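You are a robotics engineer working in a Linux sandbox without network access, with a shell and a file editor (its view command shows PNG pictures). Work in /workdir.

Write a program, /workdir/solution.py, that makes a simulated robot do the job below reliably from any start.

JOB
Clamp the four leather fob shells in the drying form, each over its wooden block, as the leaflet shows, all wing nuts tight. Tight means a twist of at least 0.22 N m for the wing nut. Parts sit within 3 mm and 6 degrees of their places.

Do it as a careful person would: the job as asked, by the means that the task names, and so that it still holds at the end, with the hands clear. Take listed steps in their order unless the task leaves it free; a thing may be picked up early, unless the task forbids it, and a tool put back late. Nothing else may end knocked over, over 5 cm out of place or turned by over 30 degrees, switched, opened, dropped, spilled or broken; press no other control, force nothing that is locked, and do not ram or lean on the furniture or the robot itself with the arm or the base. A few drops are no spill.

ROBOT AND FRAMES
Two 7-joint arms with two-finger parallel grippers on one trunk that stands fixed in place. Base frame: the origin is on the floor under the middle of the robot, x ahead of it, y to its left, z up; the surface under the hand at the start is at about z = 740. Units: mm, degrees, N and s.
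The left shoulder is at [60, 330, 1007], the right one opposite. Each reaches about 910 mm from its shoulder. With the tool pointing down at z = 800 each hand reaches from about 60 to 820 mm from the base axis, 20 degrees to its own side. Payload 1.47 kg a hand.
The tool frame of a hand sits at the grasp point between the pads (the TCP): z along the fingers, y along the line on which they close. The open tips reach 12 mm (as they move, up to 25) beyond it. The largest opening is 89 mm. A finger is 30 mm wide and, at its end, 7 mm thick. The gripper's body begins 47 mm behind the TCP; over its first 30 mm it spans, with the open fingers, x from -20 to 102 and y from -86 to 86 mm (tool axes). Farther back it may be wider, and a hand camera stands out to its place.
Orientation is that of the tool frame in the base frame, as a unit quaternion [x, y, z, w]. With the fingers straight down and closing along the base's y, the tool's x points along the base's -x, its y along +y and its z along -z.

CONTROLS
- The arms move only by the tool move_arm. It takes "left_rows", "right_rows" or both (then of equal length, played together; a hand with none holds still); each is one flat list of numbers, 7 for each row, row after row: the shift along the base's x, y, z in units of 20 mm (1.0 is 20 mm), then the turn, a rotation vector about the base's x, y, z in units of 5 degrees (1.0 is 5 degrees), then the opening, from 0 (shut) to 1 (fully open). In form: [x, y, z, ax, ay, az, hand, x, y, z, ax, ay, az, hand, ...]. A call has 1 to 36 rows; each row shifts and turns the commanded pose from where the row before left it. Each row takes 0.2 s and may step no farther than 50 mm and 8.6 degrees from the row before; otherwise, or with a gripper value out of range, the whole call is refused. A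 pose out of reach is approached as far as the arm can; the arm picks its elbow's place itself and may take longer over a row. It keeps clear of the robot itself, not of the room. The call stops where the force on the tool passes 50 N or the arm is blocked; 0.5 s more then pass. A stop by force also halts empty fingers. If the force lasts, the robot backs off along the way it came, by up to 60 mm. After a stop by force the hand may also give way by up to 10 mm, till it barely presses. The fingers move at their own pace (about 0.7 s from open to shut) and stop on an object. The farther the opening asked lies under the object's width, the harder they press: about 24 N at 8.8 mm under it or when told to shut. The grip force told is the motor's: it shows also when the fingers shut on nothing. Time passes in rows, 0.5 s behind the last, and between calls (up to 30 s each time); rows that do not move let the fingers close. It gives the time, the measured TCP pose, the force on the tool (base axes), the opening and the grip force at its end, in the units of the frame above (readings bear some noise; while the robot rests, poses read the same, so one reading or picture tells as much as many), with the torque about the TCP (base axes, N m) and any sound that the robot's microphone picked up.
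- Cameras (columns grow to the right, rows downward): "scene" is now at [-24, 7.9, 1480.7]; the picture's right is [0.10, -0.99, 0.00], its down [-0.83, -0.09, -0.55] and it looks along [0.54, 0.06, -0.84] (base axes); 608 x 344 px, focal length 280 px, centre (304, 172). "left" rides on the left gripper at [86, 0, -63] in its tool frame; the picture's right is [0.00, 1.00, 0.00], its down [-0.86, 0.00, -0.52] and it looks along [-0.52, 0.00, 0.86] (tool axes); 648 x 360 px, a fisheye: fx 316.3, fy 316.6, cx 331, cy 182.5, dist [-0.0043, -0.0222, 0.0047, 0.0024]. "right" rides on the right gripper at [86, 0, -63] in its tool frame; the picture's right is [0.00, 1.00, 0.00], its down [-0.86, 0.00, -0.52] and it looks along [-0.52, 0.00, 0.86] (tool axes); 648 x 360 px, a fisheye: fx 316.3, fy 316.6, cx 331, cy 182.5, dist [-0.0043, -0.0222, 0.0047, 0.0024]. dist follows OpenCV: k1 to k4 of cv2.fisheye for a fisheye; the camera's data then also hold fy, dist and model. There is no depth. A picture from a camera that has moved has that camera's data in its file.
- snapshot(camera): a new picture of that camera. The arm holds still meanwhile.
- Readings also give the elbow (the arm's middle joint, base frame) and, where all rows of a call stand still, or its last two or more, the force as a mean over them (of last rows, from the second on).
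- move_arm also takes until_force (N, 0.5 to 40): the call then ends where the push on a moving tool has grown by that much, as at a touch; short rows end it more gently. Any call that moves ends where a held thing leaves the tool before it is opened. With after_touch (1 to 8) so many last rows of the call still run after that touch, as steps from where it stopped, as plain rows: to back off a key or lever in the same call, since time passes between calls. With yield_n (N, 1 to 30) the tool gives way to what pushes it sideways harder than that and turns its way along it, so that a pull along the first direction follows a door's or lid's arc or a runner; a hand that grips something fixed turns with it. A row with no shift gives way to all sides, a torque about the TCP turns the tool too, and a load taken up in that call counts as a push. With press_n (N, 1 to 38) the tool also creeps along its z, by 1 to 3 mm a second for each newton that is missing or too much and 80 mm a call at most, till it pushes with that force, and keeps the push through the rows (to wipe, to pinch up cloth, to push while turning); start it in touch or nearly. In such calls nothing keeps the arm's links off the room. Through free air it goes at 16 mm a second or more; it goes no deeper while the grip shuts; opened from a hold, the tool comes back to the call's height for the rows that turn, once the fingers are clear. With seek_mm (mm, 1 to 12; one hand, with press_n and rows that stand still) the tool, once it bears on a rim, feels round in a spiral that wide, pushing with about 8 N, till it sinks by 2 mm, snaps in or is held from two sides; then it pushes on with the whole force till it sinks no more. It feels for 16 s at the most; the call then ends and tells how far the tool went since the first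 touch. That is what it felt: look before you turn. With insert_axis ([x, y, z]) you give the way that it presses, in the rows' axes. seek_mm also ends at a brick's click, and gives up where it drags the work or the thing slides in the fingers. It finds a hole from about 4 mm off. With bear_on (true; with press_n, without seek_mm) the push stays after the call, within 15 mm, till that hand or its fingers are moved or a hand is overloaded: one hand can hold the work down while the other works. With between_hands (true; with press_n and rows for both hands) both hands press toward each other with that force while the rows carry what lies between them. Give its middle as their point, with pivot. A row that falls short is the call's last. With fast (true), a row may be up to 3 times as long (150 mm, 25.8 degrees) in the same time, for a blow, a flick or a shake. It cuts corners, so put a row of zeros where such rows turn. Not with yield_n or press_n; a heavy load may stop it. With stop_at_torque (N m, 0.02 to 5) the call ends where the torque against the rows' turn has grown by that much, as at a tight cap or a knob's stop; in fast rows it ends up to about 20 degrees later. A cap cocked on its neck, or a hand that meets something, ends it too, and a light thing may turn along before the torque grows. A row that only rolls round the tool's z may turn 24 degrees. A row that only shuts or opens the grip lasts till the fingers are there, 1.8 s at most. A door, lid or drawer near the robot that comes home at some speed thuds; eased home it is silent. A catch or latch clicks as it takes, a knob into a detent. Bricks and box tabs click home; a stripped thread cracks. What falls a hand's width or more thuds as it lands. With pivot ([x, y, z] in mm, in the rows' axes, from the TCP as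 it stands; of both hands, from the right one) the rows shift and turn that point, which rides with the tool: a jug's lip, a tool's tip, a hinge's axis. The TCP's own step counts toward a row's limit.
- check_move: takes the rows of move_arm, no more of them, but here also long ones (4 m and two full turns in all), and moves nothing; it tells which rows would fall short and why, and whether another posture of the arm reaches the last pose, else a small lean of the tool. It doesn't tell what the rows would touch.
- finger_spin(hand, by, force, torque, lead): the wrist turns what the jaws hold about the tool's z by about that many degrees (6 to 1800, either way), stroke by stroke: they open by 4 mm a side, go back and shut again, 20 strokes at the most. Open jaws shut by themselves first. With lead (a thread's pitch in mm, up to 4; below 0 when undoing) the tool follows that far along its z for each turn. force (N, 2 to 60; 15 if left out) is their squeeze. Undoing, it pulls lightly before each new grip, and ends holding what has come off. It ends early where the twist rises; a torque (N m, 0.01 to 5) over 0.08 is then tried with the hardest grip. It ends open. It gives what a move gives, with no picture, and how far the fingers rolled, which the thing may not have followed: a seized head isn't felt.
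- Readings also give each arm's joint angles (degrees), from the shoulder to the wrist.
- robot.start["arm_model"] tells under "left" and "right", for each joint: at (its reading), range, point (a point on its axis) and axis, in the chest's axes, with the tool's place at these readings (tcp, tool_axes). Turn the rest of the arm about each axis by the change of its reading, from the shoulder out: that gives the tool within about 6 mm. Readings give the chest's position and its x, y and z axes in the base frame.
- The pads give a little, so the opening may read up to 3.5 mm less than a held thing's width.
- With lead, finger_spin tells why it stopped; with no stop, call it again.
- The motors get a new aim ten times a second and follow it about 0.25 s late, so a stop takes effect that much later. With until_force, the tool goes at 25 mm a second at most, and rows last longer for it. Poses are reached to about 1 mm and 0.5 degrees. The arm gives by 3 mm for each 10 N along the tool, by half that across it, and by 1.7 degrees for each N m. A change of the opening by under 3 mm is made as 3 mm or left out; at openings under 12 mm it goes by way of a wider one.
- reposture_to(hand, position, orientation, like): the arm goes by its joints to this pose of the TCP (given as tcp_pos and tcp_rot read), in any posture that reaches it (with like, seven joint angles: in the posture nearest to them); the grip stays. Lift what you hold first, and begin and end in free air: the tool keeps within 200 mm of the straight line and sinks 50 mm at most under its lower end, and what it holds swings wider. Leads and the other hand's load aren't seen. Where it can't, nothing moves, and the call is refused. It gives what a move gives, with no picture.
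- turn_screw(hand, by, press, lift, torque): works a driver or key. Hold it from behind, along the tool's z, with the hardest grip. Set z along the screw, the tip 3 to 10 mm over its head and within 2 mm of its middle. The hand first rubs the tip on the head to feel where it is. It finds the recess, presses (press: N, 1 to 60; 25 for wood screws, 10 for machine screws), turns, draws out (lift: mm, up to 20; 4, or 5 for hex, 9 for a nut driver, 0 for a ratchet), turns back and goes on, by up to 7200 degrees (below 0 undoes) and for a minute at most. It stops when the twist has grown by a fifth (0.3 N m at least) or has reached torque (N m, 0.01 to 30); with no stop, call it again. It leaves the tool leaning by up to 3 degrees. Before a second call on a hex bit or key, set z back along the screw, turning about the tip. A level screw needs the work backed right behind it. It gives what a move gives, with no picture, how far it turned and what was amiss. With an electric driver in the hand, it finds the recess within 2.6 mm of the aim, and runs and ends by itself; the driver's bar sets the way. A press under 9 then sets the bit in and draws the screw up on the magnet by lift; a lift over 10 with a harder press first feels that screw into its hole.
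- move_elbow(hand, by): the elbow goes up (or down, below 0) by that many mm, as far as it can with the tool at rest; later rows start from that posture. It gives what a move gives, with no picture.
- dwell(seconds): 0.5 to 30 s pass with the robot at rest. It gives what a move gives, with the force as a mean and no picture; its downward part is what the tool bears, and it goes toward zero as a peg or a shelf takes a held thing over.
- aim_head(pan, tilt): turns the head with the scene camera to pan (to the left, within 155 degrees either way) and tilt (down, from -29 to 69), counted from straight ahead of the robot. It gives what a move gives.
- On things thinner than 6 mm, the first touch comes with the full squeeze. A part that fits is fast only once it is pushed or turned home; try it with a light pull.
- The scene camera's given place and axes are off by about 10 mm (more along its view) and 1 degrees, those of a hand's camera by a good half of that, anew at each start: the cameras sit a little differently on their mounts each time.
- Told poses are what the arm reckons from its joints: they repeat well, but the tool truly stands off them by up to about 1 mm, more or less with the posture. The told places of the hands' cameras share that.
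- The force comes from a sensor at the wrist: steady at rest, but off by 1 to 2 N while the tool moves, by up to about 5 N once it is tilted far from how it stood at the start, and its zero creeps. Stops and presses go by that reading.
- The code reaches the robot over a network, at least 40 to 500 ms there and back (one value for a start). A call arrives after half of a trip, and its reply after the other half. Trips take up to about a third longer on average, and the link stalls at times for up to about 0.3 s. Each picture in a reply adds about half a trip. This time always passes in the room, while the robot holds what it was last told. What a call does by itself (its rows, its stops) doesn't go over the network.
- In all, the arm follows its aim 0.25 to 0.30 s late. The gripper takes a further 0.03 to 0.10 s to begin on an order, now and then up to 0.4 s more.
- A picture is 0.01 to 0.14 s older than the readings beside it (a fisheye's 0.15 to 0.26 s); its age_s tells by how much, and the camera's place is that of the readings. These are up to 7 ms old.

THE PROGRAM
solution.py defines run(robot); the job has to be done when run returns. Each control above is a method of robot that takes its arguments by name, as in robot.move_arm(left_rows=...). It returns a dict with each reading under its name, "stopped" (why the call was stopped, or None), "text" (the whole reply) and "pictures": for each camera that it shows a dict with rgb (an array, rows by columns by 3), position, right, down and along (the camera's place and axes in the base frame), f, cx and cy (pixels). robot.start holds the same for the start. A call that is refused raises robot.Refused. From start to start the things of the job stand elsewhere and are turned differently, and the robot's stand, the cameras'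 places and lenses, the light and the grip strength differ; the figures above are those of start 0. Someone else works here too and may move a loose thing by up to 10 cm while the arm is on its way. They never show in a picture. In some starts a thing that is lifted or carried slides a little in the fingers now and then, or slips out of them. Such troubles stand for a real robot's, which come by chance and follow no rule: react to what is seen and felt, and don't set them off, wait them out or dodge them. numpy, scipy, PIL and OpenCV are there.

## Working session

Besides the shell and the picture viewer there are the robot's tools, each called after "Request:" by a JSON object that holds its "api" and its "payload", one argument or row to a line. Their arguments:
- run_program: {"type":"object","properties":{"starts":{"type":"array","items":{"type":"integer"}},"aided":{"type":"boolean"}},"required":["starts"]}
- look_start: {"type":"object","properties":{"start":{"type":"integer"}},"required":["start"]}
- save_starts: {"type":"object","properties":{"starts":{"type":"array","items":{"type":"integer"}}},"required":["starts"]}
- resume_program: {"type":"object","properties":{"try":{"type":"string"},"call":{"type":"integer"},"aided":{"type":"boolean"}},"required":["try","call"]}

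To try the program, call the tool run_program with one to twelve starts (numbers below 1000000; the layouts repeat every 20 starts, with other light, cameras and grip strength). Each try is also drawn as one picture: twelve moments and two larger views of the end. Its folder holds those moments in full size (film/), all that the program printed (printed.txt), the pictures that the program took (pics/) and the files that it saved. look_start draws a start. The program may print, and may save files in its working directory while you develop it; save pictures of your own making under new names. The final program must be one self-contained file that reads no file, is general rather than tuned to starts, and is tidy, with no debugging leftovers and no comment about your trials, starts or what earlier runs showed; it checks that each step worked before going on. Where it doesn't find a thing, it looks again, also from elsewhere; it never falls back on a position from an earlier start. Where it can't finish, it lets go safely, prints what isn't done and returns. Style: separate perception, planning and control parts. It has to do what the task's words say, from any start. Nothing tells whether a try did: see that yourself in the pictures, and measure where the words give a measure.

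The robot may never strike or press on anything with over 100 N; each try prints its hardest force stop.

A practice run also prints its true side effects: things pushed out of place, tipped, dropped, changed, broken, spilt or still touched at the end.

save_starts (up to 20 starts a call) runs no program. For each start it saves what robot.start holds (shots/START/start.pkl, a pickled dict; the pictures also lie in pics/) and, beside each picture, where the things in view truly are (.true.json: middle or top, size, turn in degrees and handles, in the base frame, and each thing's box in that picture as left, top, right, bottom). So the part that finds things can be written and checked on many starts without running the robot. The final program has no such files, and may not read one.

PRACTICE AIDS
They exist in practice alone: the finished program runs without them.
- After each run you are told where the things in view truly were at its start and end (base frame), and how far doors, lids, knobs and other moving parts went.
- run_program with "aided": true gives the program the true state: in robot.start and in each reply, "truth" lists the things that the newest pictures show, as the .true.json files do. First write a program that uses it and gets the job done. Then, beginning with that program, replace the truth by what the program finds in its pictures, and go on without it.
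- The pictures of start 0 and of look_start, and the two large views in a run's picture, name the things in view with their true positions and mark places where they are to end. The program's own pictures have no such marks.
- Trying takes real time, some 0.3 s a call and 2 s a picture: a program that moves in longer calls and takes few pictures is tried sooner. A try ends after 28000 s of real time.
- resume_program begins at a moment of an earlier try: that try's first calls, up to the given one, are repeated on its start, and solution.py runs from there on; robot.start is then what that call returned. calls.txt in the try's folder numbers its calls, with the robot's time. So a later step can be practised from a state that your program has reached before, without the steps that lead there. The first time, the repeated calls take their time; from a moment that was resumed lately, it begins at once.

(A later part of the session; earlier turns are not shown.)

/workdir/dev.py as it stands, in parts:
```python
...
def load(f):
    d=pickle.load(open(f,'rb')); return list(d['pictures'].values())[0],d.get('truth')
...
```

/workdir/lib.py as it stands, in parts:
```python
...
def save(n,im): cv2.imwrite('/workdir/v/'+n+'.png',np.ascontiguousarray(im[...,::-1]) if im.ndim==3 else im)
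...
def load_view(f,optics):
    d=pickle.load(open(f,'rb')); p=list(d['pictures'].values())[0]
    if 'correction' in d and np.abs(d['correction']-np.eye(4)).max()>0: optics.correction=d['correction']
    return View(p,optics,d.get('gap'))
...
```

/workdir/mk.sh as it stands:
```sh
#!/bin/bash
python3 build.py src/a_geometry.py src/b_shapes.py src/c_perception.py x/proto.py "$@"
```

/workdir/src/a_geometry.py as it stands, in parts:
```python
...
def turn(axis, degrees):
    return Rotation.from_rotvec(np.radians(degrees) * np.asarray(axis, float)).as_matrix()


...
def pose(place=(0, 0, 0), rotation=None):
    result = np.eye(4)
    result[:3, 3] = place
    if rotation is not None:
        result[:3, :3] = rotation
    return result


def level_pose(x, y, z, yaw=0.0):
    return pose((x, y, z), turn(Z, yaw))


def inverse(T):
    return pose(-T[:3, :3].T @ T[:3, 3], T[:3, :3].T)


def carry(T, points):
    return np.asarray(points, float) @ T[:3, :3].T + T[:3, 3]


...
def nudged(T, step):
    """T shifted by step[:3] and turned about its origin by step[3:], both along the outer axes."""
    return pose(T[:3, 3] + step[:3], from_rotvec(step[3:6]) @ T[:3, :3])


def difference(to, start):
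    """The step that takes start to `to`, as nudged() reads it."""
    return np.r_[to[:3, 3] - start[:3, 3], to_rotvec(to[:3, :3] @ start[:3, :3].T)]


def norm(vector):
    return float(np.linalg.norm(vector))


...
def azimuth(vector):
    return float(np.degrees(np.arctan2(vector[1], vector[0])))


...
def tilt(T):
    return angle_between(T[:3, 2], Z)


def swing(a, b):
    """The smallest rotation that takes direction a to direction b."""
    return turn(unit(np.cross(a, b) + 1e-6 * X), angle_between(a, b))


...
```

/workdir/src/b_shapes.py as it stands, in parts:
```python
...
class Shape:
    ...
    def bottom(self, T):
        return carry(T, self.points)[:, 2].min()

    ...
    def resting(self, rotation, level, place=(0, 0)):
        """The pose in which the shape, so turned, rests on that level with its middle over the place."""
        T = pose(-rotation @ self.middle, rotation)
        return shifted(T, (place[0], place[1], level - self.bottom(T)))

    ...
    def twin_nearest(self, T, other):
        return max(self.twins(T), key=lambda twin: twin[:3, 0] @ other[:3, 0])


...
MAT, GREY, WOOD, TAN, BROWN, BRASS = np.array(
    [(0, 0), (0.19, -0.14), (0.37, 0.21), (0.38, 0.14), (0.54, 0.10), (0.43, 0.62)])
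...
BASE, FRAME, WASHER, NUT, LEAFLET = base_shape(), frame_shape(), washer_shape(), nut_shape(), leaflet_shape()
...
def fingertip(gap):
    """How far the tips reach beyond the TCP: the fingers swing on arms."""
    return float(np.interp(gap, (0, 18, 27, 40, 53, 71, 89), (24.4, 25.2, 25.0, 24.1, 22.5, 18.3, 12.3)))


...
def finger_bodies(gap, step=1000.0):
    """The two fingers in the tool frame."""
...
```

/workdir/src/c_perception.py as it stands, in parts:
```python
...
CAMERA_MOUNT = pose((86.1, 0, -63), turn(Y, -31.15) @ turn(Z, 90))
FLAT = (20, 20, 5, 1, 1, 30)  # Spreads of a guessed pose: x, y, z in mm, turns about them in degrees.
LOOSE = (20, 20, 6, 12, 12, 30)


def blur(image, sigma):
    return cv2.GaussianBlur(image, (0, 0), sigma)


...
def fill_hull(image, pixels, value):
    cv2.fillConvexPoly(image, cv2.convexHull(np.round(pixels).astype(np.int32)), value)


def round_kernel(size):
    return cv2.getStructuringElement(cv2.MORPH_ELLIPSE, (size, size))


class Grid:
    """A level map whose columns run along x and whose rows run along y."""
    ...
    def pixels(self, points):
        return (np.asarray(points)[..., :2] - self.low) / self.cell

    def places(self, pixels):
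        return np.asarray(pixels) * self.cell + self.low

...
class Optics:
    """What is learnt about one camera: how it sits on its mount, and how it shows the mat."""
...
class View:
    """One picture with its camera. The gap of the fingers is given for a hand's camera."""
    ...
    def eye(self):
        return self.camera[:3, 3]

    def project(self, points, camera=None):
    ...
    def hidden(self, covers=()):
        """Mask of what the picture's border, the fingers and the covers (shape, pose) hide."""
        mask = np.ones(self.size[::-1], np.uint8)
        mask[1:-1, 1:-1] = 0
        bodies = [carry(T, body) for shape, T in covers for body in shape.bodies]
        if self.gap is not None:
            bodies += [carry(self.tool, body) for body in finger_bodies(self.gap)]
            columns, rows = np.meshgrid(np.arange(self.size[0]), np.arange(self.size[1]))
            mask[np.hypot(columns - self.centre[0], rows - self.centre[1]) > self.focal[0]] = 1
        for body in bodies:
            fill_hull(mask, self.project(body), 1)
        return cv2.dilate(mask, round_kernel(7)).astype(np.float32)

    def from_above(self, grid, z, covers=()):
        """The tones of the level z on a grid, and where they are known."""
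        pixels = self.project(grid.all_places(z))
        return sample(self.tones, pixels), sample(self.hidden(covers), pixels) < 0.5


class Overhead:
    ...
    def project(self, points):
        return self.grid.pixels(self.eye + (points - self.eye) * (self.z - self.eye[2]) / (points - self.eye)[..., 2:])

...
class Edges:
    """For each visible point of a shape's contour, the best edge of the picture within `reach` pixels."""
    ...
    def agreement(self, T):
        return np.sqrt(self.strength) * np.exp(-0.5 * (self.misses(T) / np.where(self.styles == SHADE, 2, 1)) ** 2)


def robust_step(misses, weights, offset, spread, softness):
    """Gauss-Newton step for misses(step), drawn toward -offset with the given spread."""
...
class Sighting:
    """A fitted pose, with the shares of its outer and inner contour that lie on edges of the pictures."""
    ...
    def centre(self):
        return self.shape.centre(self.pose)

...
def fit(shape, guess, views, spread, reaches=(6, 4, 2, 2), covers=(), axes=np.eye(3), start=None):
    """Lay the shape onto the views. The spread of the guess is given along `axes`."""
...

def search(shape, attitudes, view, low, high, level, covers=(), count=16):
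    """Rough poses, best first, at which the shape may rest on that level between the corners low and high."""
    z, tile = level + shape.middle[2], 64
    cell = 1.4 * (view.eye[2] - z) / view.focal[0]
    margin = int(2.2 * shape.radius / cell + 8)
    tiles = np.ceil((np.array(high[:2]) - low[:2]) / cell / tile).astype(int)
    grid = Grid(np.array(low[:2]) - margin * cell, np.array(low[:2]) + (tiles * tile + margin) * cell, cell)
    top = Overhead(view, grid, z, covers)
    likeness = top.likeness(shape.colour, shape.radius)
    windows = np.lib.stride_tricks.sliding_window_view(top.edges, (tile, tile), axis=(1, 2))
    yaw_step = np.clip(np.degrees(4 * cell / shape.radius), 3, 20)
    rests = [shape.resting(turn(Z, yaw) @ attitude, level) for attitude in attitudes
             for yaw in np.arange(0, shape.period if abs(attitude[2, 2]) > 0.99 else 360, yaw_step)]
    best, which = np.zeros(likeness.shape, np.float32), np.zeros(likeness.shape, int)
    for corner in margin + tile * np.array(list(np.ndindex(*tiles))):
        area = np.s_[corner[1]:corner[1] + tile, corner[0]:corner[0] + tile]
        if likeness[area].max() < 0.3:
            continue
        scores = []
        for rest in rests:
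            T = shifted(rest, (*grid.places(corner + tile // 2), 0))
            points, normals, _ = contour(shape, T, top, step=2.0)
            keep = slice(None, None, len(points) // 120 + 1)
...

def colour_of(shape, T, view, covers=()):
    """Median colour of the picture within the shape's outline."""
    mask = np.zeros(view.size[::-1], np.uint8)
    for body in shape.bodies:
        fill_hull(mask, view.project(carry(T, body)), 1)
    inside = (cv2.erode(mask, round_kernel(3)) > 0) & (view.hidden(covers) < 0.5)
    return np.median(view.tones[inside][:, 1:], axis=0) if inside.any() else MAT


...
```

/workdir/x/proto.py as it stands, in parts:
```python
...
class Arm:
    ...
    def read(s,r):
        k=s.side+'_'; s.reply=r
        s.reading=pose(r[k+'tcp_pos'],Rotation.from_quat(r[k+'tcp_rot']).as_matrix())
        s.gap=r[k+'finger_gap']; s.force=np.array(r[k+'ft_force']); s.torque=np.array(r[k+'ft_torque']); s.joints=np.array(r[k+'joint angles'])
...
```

```bash
cd /workdir; python3 - <<'E'
p='src/c_perception.py'; s=open(p).read()
s="\n\n"+s.lstrip()
s=s.replace('''FLAT = (20, 20, 5, 1, 1, 30)  # Spreads of a guessed pose: x, y, z in mm, turns about them in degrees.
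LOOSE = (20, 20, 6, 12, 12, 30)
''','''
# Spreads of a guessed pose: x, y, z in mm, turns about them in degrees.
LOOSE = (10, 10, 5, 8, 8, 15)
LEVEL = (20, 20, 1, 0.01, 0.01, 6)
''')
s=s.replace("for body in finger_bodies(self.gap)]","for body in finger_bodies(round(self.gap))]")
s=s.replace('''def search(shape, attitudes, view, low, high, level, covers=(), count=16):
    """Rough poses, best first, at which the shape may rest on that level between the corners low and high."""
    z, tile = level + shape.middle[2], 64
    cell = 1.4 * (view.eye[2] - z) / view.focal[0]
    margin = int(2.2 * shape.radius / cell + 8)
    tiles = np.ceil((np.array(high[:2]) - low[:2]) / cell / tile).astype(int)
    grid = Grid(np.array(low[:2]) - margin * cell, np.array(low[:2]) + (tiles * tile + margin) * cell, cell)
''','''def search(shape, sides, view, middle, span, covers=(), count=16, yaws=None):
    """Rough poses, best first, in which the shape may rest on one of the sides within the span round the middle."""
    z, tile = middle[2] + min(shape.middle[2], 7), 64
    cell = 1.4 * (view.eye[2] - z) / view.focal[0]
    margin, tiles = int(2.2 * shape.radius / cell + 8), int(2 * span / cell / tile + 1)
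    half = (tiles * tile / 2 + margin) * cell
    grid = Grid(np.subtract(middle, half), np.add(middle, half), cell)
''')
s=s.replace('''    rests = [shape.resting(turn(Z, yaw) @ attitude, level) for attitude in attitudes
             for yaw in np.arange(0, shape.period if abs(attitude[2, 2]) > 0.99 else 360, yaw_step)]
''','''    rests = [shape.resting(turn(Z, yaw) @ swing(side, -Z), middle[2]) for side in sides
             for yaw in np.arange(*(yaws or (0, 360 if any(side[:2]) else shape.period)), yaw_step)]
''')
s=s.replace("np.ndindex(*tiles)","np.ndindex(tiles, tiles)")
a=s.index("def colour_of")
s=s[:a]+'''def colour_share(shape, T, view, covers=()):
    """How much of the picture within the shape's outline has the shape's colour."""
    mask = np.zeros(view.size[::-1], np.uint8)
    for body in shape.bodies:
        fill_hull(mask, view.project(carry(T, body)), 1)
    inside = (cv2.erode(mask, round_kernel(3)) > 0) & (view.hidden(covers) < 0.5)
    if not inside.any():
        return 0.0
    offsets = view.tones[inside][:, 1:] - shape.colour
    return np.mean(np.linalg.norm(offsets, axis=1) < (0.3 if shape is WASHER else 0.14))


def overlap(a, b):
    """Whether two sightings cannot both be true."""
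    if (a.shape is FRAME) != (b.shape is FRAME):
        return False
    return norm((a.centre - b.centre)[:2]) < 0.55 * (a.shape.radius + b.shape.radius)


def distinct(sightings):
    """The best of each group of sightings that overlap."""
    kept = []
    for sighting in sorted(sightings, key=lambda s: -s.merit):
        if not any(overlap(sighting, other) for other in kept):
            kept.append(sighting)
    return kept


def spot(shapes, view, middle, span, covers=(), any_side=True):
    """The loose parts that a view shows within the span round the middle, which also gives their level."""
    found = []
    for shape in shapes:
        sides = shape.usual_sides + (shape.other_sides if any_side else ())
        for T in search(shape, sides, view, middle, span, covers):
            sighting = fit(shape, T, [view], LOOSE, (4, 3, 2, 2), covers)
            if sighting.merit > 0.45 and colour_share(shape, sighting.pose, view, covers) > 0.45:
                found.append(sighting)
    return distinct(found)


def find_large(shape, view, middle, span, covers=(), yaws=None, spread=LEVEL):
    """The base, the frame or the leaflet in a view, or None."""
    guesses = search(shape, shape.usual_sides, view, middle, span, covers, yaws=yaws)
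    found = [fit(shape, T, [view], spread, (8, 5, 3, 2), covers) for T in guesses]
    found = [s for s in found if s.merit > 0.4 and colour_share(shape, s.pose, view, covers) > 0.45]
    return max(found, key=lambda s: s.merit, default=None)


def turned_over(shape, T):
    about_middle = pose(shape.middle, turn(X, 180)) @ pose(-shape.middle)
    return T @ about_middle


def identify(part, views, covers=()):
    """The part's pose from close views, or None if it isn't there. Other ways of lying are tried too."""
    shape = part.shape

    def best_of(guesses):
        found = [fit(shape, T, views, LOOSE, (10, 6, 4, 2, 2), covers) for T in guesses]
        return max(found, key=lambda s: s.merit + 0.03 * (tilt(s.pose) < 35))

    best = best_of([part.pose])
    if best.merit < 0.8:
        foot = (*part.centre[:2], shape.bottom(part.pose))
        sides = shape.usual_sides + shape.other_sides
        best = best_of([best.pose] + search(shape, sides, views[-1], foot, 30, covers, count=6))
    if (0, 0, 1) in shape.other_sides:
        best = best_of([best.pose, turned_over(shape, best.pose)])
    if best.merit < 0.5 or colour_share(shape, best.pose, views[-1], covers) < 0.45:
        return None
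    if shape is WASHER and tilt(best.pose) > 90:
        best.pose = turned_over(shape, best.pose)
    return best


def fit_held(shape, grip, view):
    """The held part in the tool frame, given as `grip` before it may have slid or swung between the pads."""
    guess, axes = view.tool @ grip, view.tool[:3, :3]
    best = fit(shape, guess, [view], (1, 1.5, 2, 1.5, 4, 3), axes=axes)
    if best.merit < 0.75:
        pads = pose((0, 0, fingertip(view.gap) - 5))
        for swung, slid in itertools.product((0, -12, 12, -25, 25), (0, 4, 9)):
            seed = view.tool @ pads @ pose((0, 0, slid), turn(Y, swung)) @ inverse(pads) @ grip
            other = fit(shape, seed, [view], (3, 1.5, 3, 1.5, 6, 3), axes=axes)
            if other.merit > best.merit + 0.05:
                best = other
    best.pose = inverse(view.tool) @ best.pose
    return best


def calibrate(views, seen, guess, height_spread):
    """Fit the camera's place on its mount, and the frame's pose, to views in which the frame was `seen`."""
    optics, T = views[0].optics, guess
    edges = [Edges(FRAME, FRAME.twin_nearest(S, T), view, view.hidden(), 3) for view, S in zip(views, seen)]
    for number, softness in enumerate((20, 6, 2, 1, 0.7, 0.7)):
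        if number >= 3:
            edges = [Edges(FRAME, T, view, view.hidden(), 3) for view in views]

        def misses(step):
            correction = nudged(optics.correction, step[6:])
            return np.concatenate([e.misses(nudged(T, step[:6]), e.view.told @ correction) for e in edges])

        offset = np.r_[difference(T, guess), difference(optics.correction, np.eye(4))]
        spread = (30, 30, height_spread, 0.005, 0.005, 10, 5, 5, 5, 0.6, 0.6, 0.6)
        step = robust_step(misses, np.concatenate([e.strength for e in edges]), offset, spread, softness)
        T, optics.correction = nudged(T, step[:6]), nudged(optics.correction, step[6:])
    return Sighting(FRAME, T, min(e.agreement(T).mean() for e in edges if len(e.points)), 1.0, 1.0)


BOARD_HEIGHT, UNKNOWN_HEIGHT = 7.0, 30.0


def ground_heights(view, grid, table, covers=()):
    """How high the ground may be over the table, told by its colour, and where the view shows it."""
    tones, known = view.from_above(grid, table, covers)
    tones = blur(tones, 1.0)
    lit = tones[..., 0] > np.log(20)
    mat = lit & (np.linalg.norm(tones[..., 1:] - MAT, axis=2) < 0.09)
    board = lit & (np.linalg.norm(tones[..., 1:] - WOOD, axis=2) < 0.16)
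    heights = np.select([mat, board], [0, BOARD_HEIGHT], UNKNOWN_HEIGHT).astype(np.float32)
    thin_seams_removed = cv2.morphologyEx(heights, cv2.MORPH_OPEN, round_kernel(5))
    return np.maximum(thin_seams_removed, np.minimum(heights, BOARD_HEIGHT)), known


def table_corners(view, grid, table):
    """The corners of the rectangle round the mat."""
    heights, known = ground_heights(view, grid, table)
    mat = cv2.morphologyEx(((heights == 0) & known).astype(np.uint8), cv2.MORPH_OPEN, round_kernel(9))
    _, labels, stats, _ = cv2.connectedComponentsWithStats(mat)
    areas = stats[1:, cv2.CC_STAT_AREA]
    large = np.isin(labels, 1 + np.flatnonzero(areas > 0.05 * areas.max(initial=0)))
    if not large.any():
        return None
    return grid.places(cv2.boxPoints(cv2.minAreaRect(cv2.findNonZero(large.astype(np.uint8)))))
'''
open(p,'w').write(s)
E
cat > t21.py <<'E'
from lib import *
def tr(s):
    t=pickle.load(open(f'v/truth{s}.pk','rb')); return list(t.values()) if isinstance(t,dict) else t
ims=[]; grid=Grid((-90,-1200),(1500,1200),3.)
for s in range(21,33):
    v=load_view(f'runs/009_start{s}/scene.pkl',Optics()); v.gap=None; t0=time.time()
    f=find_large(FRAME,v,(500,0,740),450); cov=[(FRAME,f.pose)]
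    b=find_large(BASE,v,(500,0,740),450,cov); cov+=[(BASE,b.pose)]
    l=find_large(LEAFLET,v,(800,0,740),400,cov,yaws=(-40,41),spread=(25,25,3,.1,1,6))
    B=BASE.twin_nearest(b.pose,level_pose(0,0,0,-90)); t=[x for x in tr(s) if x['name']=='drying form base'][0]
    print(s,'%.2f %.2f'%(f.merit,b.merit),b.centre[:2]-t['centre'][:2],l and ('%.2f'%l.merit,(inverse(B)@l.pose)[:3,3].round(),round(azimuth((inverse(B)@l.pose)[:3,0]))),[round(colour_share(x.shape,x.pose,v),2) for x in(f,b,l) if x],'t %.1f'%(time.time()-t0))
    v0=View(pickle.load(open(f'shots/{s-20}/start.pkl','rb'))['pictures']['scene'],Optics())
    c0=table_corners(v0,grid,740); c=table_corners(v,grid,740); h,k=ground_heights(v,grid,740)
    im=cv2.cvtColor((h*8*k).astype(np.uint8),cv2.COLOR_GRAY2RGB); im[~k]=(0,0,90)
    cv2.polylines(im,[grid.pixels(c).astype(np.int32)],True,(255,0,0),2); cv2.polylines(im,[grid.pixels(c0).astype(np.int32)],True,(0,255,0),2)
    ims.append(cv2.resize(im.transpose(1,0,2)[::-1,::-1],None,fx=.52,fy=.52,interpolation=cv2.INTER_AREA))
save('m',np.vstack([np.hstack(ims[i:i+4]) for i in range(0,12,4)]))
E
python3 t21.py
```

```text
21 0.73 0.61 [2.61 9.52] ('0.69', array([-36., 133.,  -9.]), 84) [np.float64(0.81), np.float64(0.99), np.float64(0.96)] t 3.1
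22 0.88 0.74 [ -2.14 -13.44] ('0.75', array([-29., 134., -16.]), 81) [np.float64(0.8), np.float64(0.99), np.float64(0.96)] t 2.9
23 0.89 0.64 [-6.38 -0.16] ('0.75', array([-35., 162., -15.]), 98) [np.float64(0.84), np.float64(0.98), np.float64(0.97)] t 2.5
24 0.90 0.65 [ -0.13 -15.32] ('0.82', array([ -5., 165., -18.]), 104) [np.float64(0.84), np.float64(0.96), np.float64(0.96)] t 2.6
25 0.88 0.69 [-22.16   8.12] ('0.89', array([-34., 158., -15.]), 101) [np.float64(0.83), np.float64(0.96), np.float64(0.96)] t 2.7
26 0.83 0.55 [-27.41  14.11] ('0.81', array([  4., 187., -32.]), 88) [np.float64(0.86), np.float64(0.97), np.float64(0.97)] t 2.3
27 0.91 0.69 [16.04 -6.48] ('0.77', array([-32., 119., -17.]), 97) [np.float64(0.82), np.float64(0.97), np.float64(0.96)] t 2.2
28 0.88 0.72 [-12.61  20.63] ('0.84', array([-57., 160., -26.]), 97) [np.float64(0.83), np.float64(0.96), np.float64(0.96)] t 2.8
29 0.91 0.78 [19.5   6.24] ('0.85', array([  3., 137., -19.]), 85) [np.float64(0.8), np.float64(0.96), np.float64(0.95)] t 2.8
30 0.88 0.57 [-11.1  -6.4] ('0.87', array([  9., 141., -25.]), 88) [np.float64(0.86), np.float64(0.96), np.float64(0.98)] t 2.5
31 0.75 0.55 [10.55 11.81] ('0.74', array([-24., 164., -36.]), 101) [np.float64(0.82), np.float64(0.94), np.float64(0.95)] t 2.4
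32 0.81 0.73 [-9.94 16.27] ('0.76', array([-26., 185., -18.]), 106) [np.float64(0.81), np.float64(1.0), np.float64(0.95)] t 2.7
```

View /workdir/v/m.png

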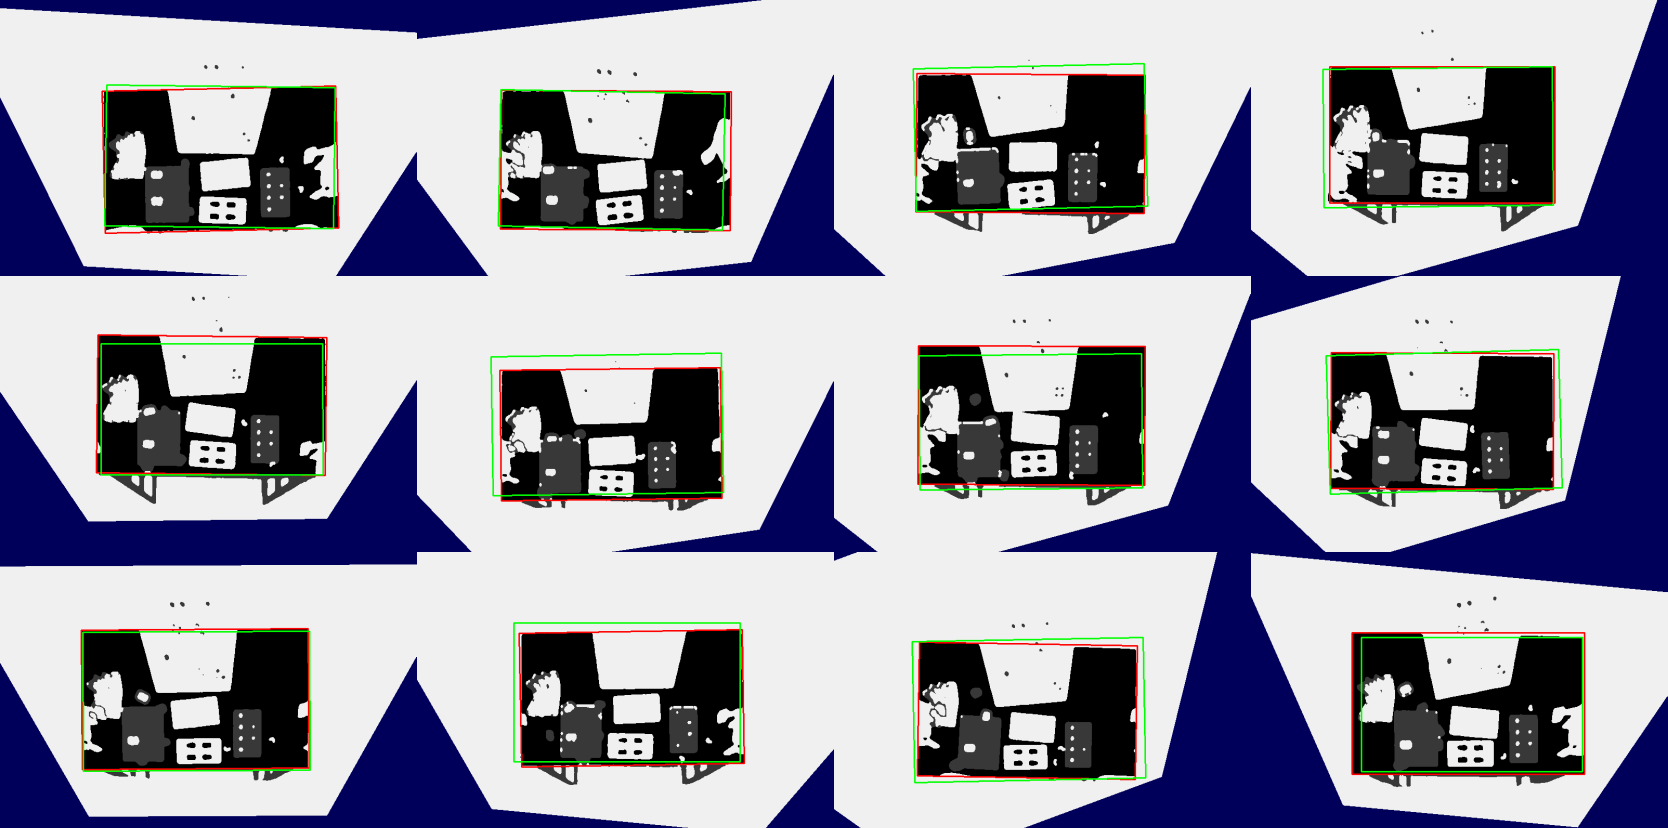

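```bash
cd /workdir && ls && wc -l src/* && cat src/a_geometry.py src/b_shapes.py
```

```text
build.py
core_dev.py
dev.py
e1.py
e2.py
e3.py
explore_lib.py
kin_test.py
lib.py
mk.sh
mont.py
par0.pkl
pics
runs
shots
solution.py
src
src_old
start0
t1.py
t10.py
t11.py
t12.py
t13.py
t14.py
t15.py
t16.py
t17.py
t18.py
t19.py
t2.py
t20.py
t21.py
t3.py
t4.py
t5.py
t6.py
t7.py
t8.py
t9.py
v
x
  104 src/a_geometry.py
  259 src/b_shapes.py
  442 src/c_perception.py
  805 total
"""Clamp four leather fob shells in the drying form.

The leaflet's order: blocks on their pins, shells over the blocks, clamp frame, washers, wing nuts.
Parts of this file: geometry, shapes, perception, planning, control, the job.
Units are mm, degrees and N. A pose is a 4 x 4 matrix in the base frame unless said otherwise.
"""
import functools
import itertools
from dataclasses import dataclass

import cv2
import numpy as np
from scipy.spatial.transform import Rotation

# ======================================================================================
# Geometry
# ======================================================================================

X, Y, Z = np.eye(3)


def turn(axis, degrees):
    return Rotation.from_rotvec(np.radians(degrees) * np.asarray(axis, float)).as_matrix()


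def from_rotvec(degrees):
    return cv2.Rodrigues(np.radians(np.asarray(degrees, float)))[0]


def to_rotvec(rotation):
    return np.degrees(Rotation.from_matrix(rotation).as_rotvec())


def pose(place=(0, 0, 0), rotation=None):
    result = np.eye(4)
    result[:3, 3] = place
    if rotation is not None:
        result[:3, :3] = rotation
    return result


def level_pose(x, y, z, yaw=0.0):
    return pose((x, y, z), turn(Z, yaw))


def inverse(T):
    return pose(-T[:3, :3].T @ T[:3, 3], T[:3, :3].T)


def carry(T, points):
    return np.asarray(points, float) @ T[:3, :3].T + T[:3, 3]


def shifted(T, shift):
    return pose(T[:3, 3] + shift, T[:3, :3])


def nudged(T, step):
    """T shifted by step[:3] and turned about its origin by step[3:], both along the outer axes."""
    return pose(T[:3, 3] + step[:3], from_rotvec(step[3:6]) @ T[:3, :3])


def difference(to, start):
    """The step that takes start to `to`, as nudged() reads it."""
    return np.r_[to[:3, 3] - start[:3, 3], to_rotvec(to[:3, :3] @ start[:3, :3].T)]


def norm(vector):
    return float(np.linalg.norm(vector))


def unit(vectors):
    return np.divide(vectors, np.linalg.norm(vectors, axis=-1, keepdims=True) + 1e-12)


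def wrap(degrees):
    return (degrees + 180.0) % 360.0 - 180.0


def azimuth(vector):
    return float(np.degrees(np.arctan2(vector[1], vector[0])))


def heading_vector(degrees):
    return turn(Z, degrees)[:, 0]


def angle_between(a, b):
    return float(np.degrees(np.arccos(np.clip(unit(a) @ unit(b), -1, 1))))


def tilt(T):
    return angle_between(T[:3, 2], Z)


def swing(a, b):
    """The smallest rotation that takes direction a to direction b."""
    return turn(unit(np.cross(a, b) + 1e-6 * X), angle_between(a, b))


def apart(A, B):
    """Level distance between two poses."""
    return norm(A[:2, 3] - B[:2, 3])



# ======================================================================================
# Shapes: what the parts look like and where they belong
# ======================================================================================

# Kinds of edge: a body's outline, the rim of a bright face, an engraved line, a dark hole, a shaded wall.
OUTLINE, RIM, LINE, HOLE, SHADE = range(5)


def outline(circles, grow=0.0, step=2.5):
    """Points and outward normals round the convex hull of circles (x, y, r), given anticlockwise."""
    circles = np.array(circles, float)
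    sides = [0.0]
    if len(circles) > 1:
        runs = np.roll(circles, -1, 0) - circles
        sides = np.arctan2(runs[:, 1], runs[:, 0]) - np.arccos(-runs[:, 2] / np.hypot(runs[:, 0], runs[:, 1]))
    points, normals = [], []
    for i, (x, y, r) in enumerate(circles):
        sweep = (sides[i] - sides[i - 1]) % (2 * np.pi) or 2 * np.pi
        count = int(max(sweep * r / step, sweep * 3) + 1)
        angles = sides[i - 1] + sweep * (np.arange(count) + 0.5) / count
        normals.append(np.c_[np.cos(angles), np.sin(angles)])
        points.append((x, y) + (r + grow) * normals[-1])
        if len(circles) > 1:
            side = np.array([np.cos(sides[i]), np.sin(sides[i])])
            ends = [c[:2] + (c[2] + grow) * side for c in (circles[i], circles[(i + 1) % len(circles)])]
            count = int(norm(ends[1] - ends[0]) / step + 1)
            points.append(np.linspace(*ends, 2 * count + 1)[1::2])
            normals.append(np.tile(side, (count, 1)))
    return np.vstack(points), np.vstack(normals)


def oblong(length, width, radius):
    corners = ((1, 1), (-1, 1), (-1, -1), (1, -1))
    return [(i * (length / 2 - radius), j * (width / 2 - radius), radius) for i, j in corners]


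def disc(radius, x=0.0, y=0.0):
    return [(x, y, radius)]


def placed(circles, T):
    return [(*carry(T, (x, y, 0))[:2], r) for x, y, r in circles]


def at_height(points, z):
    return np.c_[points, np.full(len(points), z)]


def solid(circles, profile):
    """A convex body as a stack of outlines; the profile lists (height, growth)."""
    return np.vstack([at_height(outline(circles, grow)[0], z) for z, grow in profile])


def box(xs, ys, zs, step=1000.0):
    """The corners of a box, or points all through it at about the given step."""
    runs = [np.linspace(low, high, int(np.ceil((high - low) / step)) + 1) for low, high in (xs, ys, zs)]
    return np.array(list(itertools.product(*runs)))


def domed(bottom, top, fillet, grow=0.0):
    angles = np.radians([0, 20, 40, 60, 75, 90])
    return [(bottom, grow)] + [(top - fillet * (1 - np.sin(a)), grow - fillet * (1 - np.cos(a))) for a in angles]


def mark(circles, z, style, grow=0.0, face=1, cut_out=False, step=2.5):
    """An edge on a level face, as rows of point, normal, the side it is seen from, and style."""
    points, normals = outline(circles, grow, step)
    normals = at_height(-normals if cut_out else normals, 0)
    return np.c_[at_height(points, z), normals, np.full(len(points), face), np.full(len(points), style)]


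@dataclass(eq=False)
class Shape:
    """Convex bodies, the edges that show on them, and how the thing lies and is held."""

    name: str
    colour: np.ndarray
    bodies: list
    marks: list = ()
    drawn: list = None  # The bodies whose outlines show; all, if left out.
    dome: np.ndarray = None  # A body that shows dark against the others too.
    period: float = 360  # It looks the same after this turn about its z.
    usual_sides: tuple = ((0, 0, -1),)  # The sides on which it is laid out,
    other_sides: tuple = ()  # and those on which it may land.
    topple: float = 70  # Let go at this tilt or less, it falls upright.
    waist: tuple = (0, 0, 0)  # The point between the pads,
    grip_height: float = 0  # the height of the fingertips over its foot,
    closings: tuple = ((90, 0),)  # and the headings along which the fingers may close, with their costs.

    def __post_init__(self):
        self.drawn = self.bodies if self.drawn is None else self.drawn
        self.marks = np.vstack([np.zeros((0, 8)), *self.marks])
        self.points = np.vstack(self.bodies)
        self.middle = (self.points.min(0) + self.points.max(0)) / 2
        self.radius = np.linalg.norm(self.points[:, :2], axis=1).max()

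    def bottom(self, T):
        return carry(T, self.points)[:, 2].min()

    def centre(self, T):
        return carry(T, self.middle)

    def resting(self, rotation, level, place=(0, 0)):
        """The pose in which the shape, so turned, rests on that level with its middle over the place."""
        T = pose(-rotation @ self.middle, rotation)
        return shifted(T, (place[0], place[1], level - self.bottom(T)))

    def twins(self, T):
        """The poses in which the shape looks just as it does at T."""
        return [T @ level_pose(0, 0, 0, yaw) for yaw in np.arange(0, 360, self.period)]

    def twin_nearest(self, T, other):
        return max(self.twins(T), key=lambda twin: twin[:3, 0] @ other[:3, 0])


# Colours are (log red / green, log green / blue), counted from the colour of the mat.
MAT, GREY, WOOD, TAN, BROWN, BRASS = np.array(
    [(0, 0), (0.19, -0.14), (0.37, 0.21), (0.38, 0.14), (0.54, 0.10), (0.43, 0.62)])

FOOTPRINT = {"square": oblong(52, 33, 7), "oval": [(-10.0, 0, 17.4), (16.6, 0, 13.0)]}
PIN_OFFSET = {"square": 10.0, "oval": 15.0}
PERIOD = {"square": 180, "oval": 360}
WAIST = {"square": (0, 0, 7), "oval": (-8, 0, 7)}
LONG_SIDES = {"square": ((0, 1, 0),), "oval": ((0.17, 1, 0), (0.17, -1, 0))}

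# The origin of the base is in the middle of its top face, that of every other shape in its underside.
BASE_THICKNESS, FLANGE, FRAME_THICKNESS, WASHER_THICKNESS = 16.0, 3.0, 10.0, 4.0
PIN_RADIUS, PIN_HEIGHT, STUD_HEIGHT, BLOCK_HEIGHT, SHELL_HEIGHT = 2.6, 10.0, 29.2, 14.0, 17.0
HUB_RADIUS, HUB_HEIGHT, WING_SPAN, LEAD_IN, THREAD_PITCH = 8.3, 11.0, 38.0, 5.0, 1.25
FRAME_TOP = FLANGE + FRAME_THICKNESS
WASHER_TOP = FRAME_TOP + WASHER_THICKNESS
SEATS = [("oval", level_pose(44, -34, 0)), ("square", level_pose(45, 34, 0)),
         ("oval", level_pose(-44, 34, 0, 180)), ("square", level_pose(-45, -34, 0))]
STUDS = [(108, 45), (-108, -45), (108, -45), (-108, 45)]


def block_shape(form):
    marks = [mark(disc(3.1, x), z, HOLE, face=face, step=1.0)
             for x in (-PIN_OFFSET[form], PIN_OFFSET[form]) for z, face in ((BLOCK_HEIGHT, 1), (0, -1))]
    return Shape(form + " block", WOOD, [solid(FOOTPRINT[form], domed(0, BLOCK_HEIGHT, 5.3))], marks,
                 period=PERIOD[form], other_sides=((0, 0, 1), *LONG_SIDES[form]),
                 waist=WAIST[form], grip_height=3.5, closings=((90, 0), (0, 3)))


def shell_shape(form):
    flange = solid(FOOTPRINT[form], [(0, 13.1), (FLANGE, 13.1)])
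    dome = solid(FOOTPRINT[form], [(FLANGE, 4.3)] + domed(FLANGE, SHELL_HEIGHT, 8.0, 3.0))
    hollow = mark(FOOTPRINT[form], 0, HOLE, grow=0.5, face=-1)
    return Shape(form + " shell", BROWN if form == "square" else TAN, [flange, dome], [hollow], dome=dome,
                 period=PERIOD[form], other_sides=((0, 0, 1),), topple=73,
                 waist=WAIST[form], grip_height=1.0, closings=((90, 0), (0, 3)))


def stud_body(x, y, foot=0.0):
    return solid(disc(3.9, x, y), [(foot, 0), (STUD_HEIGHT - 1, 0), (STUD_HEIGHT, -0.9)])


def base_shape():
    plate = oblong(260, 150, 0.3)
    pins = [solid(placed(disc(PIN_RADIUS, x), seat), domed(0, PIN_HEIGHT, 1.5))
            for form, seat in SEATS for x in (-PIN_OFFSET[form], PIN_OFFSET[form])]
    marks = [mark(plate, 0, RIM, step=3.0)] + [mark(placed(FOOTPRINT[form], seat), 0, LINE) for form, seat in SEATS]
    bodies = [solid(plate, [(-BASE_THICKNESS, 0), (0, 0)])] + pins + [stud_body(x, y) for x, y in STUDS]
    return Shape("base", GREY, bodies, marks, drawn=pins, period=180)


def frame_shape():
    plate, top = oblong(250, 135, 7.7), FRAME_THICKNESS
    knob = solid(disc(10.5), [(top, -2), (top + 13, 0), (top + 28, 0)])
    marks = [mark(plate, top, RIM, step=3.0)]
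    marks += [mark(placed(FOOTPRINT[form], seat), top, RIM, grow=4.6, cut_out=True) for form, seat in SEATS]
    marks += [mark(disc(4.6, x, y), top, RIM, cut_out=True) for x, y in STUDS]
    return Shape("frame", GREY, [solid(plate, [(0, 0), (top, 0)]), knob], marks, drawn=[], period=180,
                 grip_height=top + 5, closings=((90, 0), (60, 2), (120, 2), (0, 4)))


def washer_shape():
    body = solid(disc(12.1), [(0, -0.4), (0.5, 0), (WASHER_THICKNESS - 0.5, 0), (WASHER_THICKNESS, -0.4)])
    holes = [mark(disc(4.5), z, HOLE, face=face, step=1.0) for z, face in ((WASHER_THICKNESS, 1), (0, -1))]
    return Shape("washer", BRASS, [body], holes, period=30, grip_height=-1.5,
                 closings=tuple((heading, 0) for heading in range(0, 180, 30)))


def nut_shape():
    wing = np.array([(7, 3.2), (10.6, 3.2), (17.3, 9.8), (19, 13), (19, 19.4), (16.6, 22), (12.4, 22),
                     (10.4, 20.5), (6.4, 11.5)])
    wings = [np.vstack([np.c_[side * wing[:, 0], np.full(len(wing), y), wing[:, 1]] for y in (-1.7, 1.7)])
             for side in (-1, 1)]
    hub = solid(disc(HUB_RADIUS), [(0, 0), (HUB_HEIGHT, -0.2)])
    holes = [mark(disc(4.3), z, HOLE, face=face, step=1.0) for z, face in ((HUB_HEIGHT - 0.5, 1), (0, -1))]
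    return Shape("wing nut", GREY, [hub] + wings, holes, period=180,
                 usual_sides=((0, 0, -1), (0, 1, 0), (0, 1, 0.6)), other_sides=((0, 0, 1),), topple=28,
                 waist=(0, 0, 16), grip_height=8.0, closings=((0, 0),))


def leaflet_shape():
    """A sheet that leans back on a prop; the origin is in the middle of its foot, and x points behind it."""
    half, run, height, depth = 212, 153, 265, 205
    sheet = np.array([(x, y, z) for y in (-half, half) for x, z in ((0, 0), (run, height))], float)
    slices = [box((run * low, depth), (-half, half), (height * low, height * (low + 0.025)))
              for low in np.arange(0, 1, 0.025)]
    return Shape("leaflet", GREY, slices, drawn=[sheet])


BLOCK = {form: block_shape(form) for form in FOOTPRINT}
SHELL = {form: shell_shape(form) for form in FOOTPRINT}
BASE, FRAME, WASHER, NUT, LEAFLET = base_shape(), frame_shape(), washer_shape(), nut_shape(), leaflet_shape()
STUD = Shape("stud", GREY, [stud_body(0, 0, WASHER_TOP + 2)])
SMALL_PARTS = [*BLOCK.values(), *SHELL.values(), WASHER, NUT]


@dataclass(eq=False)
class Place:
    """Where a part belongs in the base's frame, and how far over that it meets what guides it."""

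    shape: Shape
    pose: np.ndarray
    entry: float
    on_stud: bool = False

    def poses(self):
        return (WASHER if self.on_stud else self.shape).twins(self.pose)


STEPS = {
    "blocks": [Place(BLOCK[form], seat, PIN_HEIGHT) for form, seat in SEATS],
    "shells": [Place(SHELL[form], seat, BLOCK_HEIGHT) for form, seat in SEATS],
    "frame": [Place(FRAME, level_pose(0, 0, FLANGE), STUD_HEIGHT - FLANGE)],
    "washers": [Place(WASHER, level_pose(x, y, FRAME_TOP), STUD_HEIGHT - FRAME_TOP, True) for x, y in STUDS],
    "wing nuts": [Place(NUT, level_pose(x, y, STUD_HEIGHT - LEAD_IN), LEAD_IN, True) for x, y in STUDS],
}

FULL_GAP = 88.8


def fingertip(gap):
    """How far the tips reach beyond the TCP: the fingers swing on arms."""
    return float(np.interp(gap, (0, 18, 27, 40, 53, 71, 89), (24.4, 25.2, 25.0, 24.1, 22.5, 18.3, 12.3)))


@functools.lru_cache(None)
def finger_bodies(gap, step=1000.0):
    """The two fingers in the tool frame."""
    tip, half = fingertip(gap), gap / 2
    finger = [box((-15, 15), (half, half + 7), (tip - 24, tip), step),
              box((-15, 15), (half, half + 13), (tip - 52, tip - 22), 2 * step),
              box((-18, 18), (max(half - 12, 0), half + 24), (-50, tip - 50), 3 * step)]
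    return finger + [body * (1, -1, 1) for body in finger]


def finger_points(gap):
    return np.vstack(finger_bodies(round(gap), 5.0))


# The hand behind its fingers, in the tool frame: linkage, camera, palm and wrist.
HAND_POINTS = np.vstack([box((-20, 20), (-78, 78), (-85, -47), 16), box((62, 102), (-24, 24), (-90, -47), 12),
                         box((-42, 42), (-68, 68), (-150, -85), 22), box((-50, 50), (-50, 50), (-300, -150), 25)])
```

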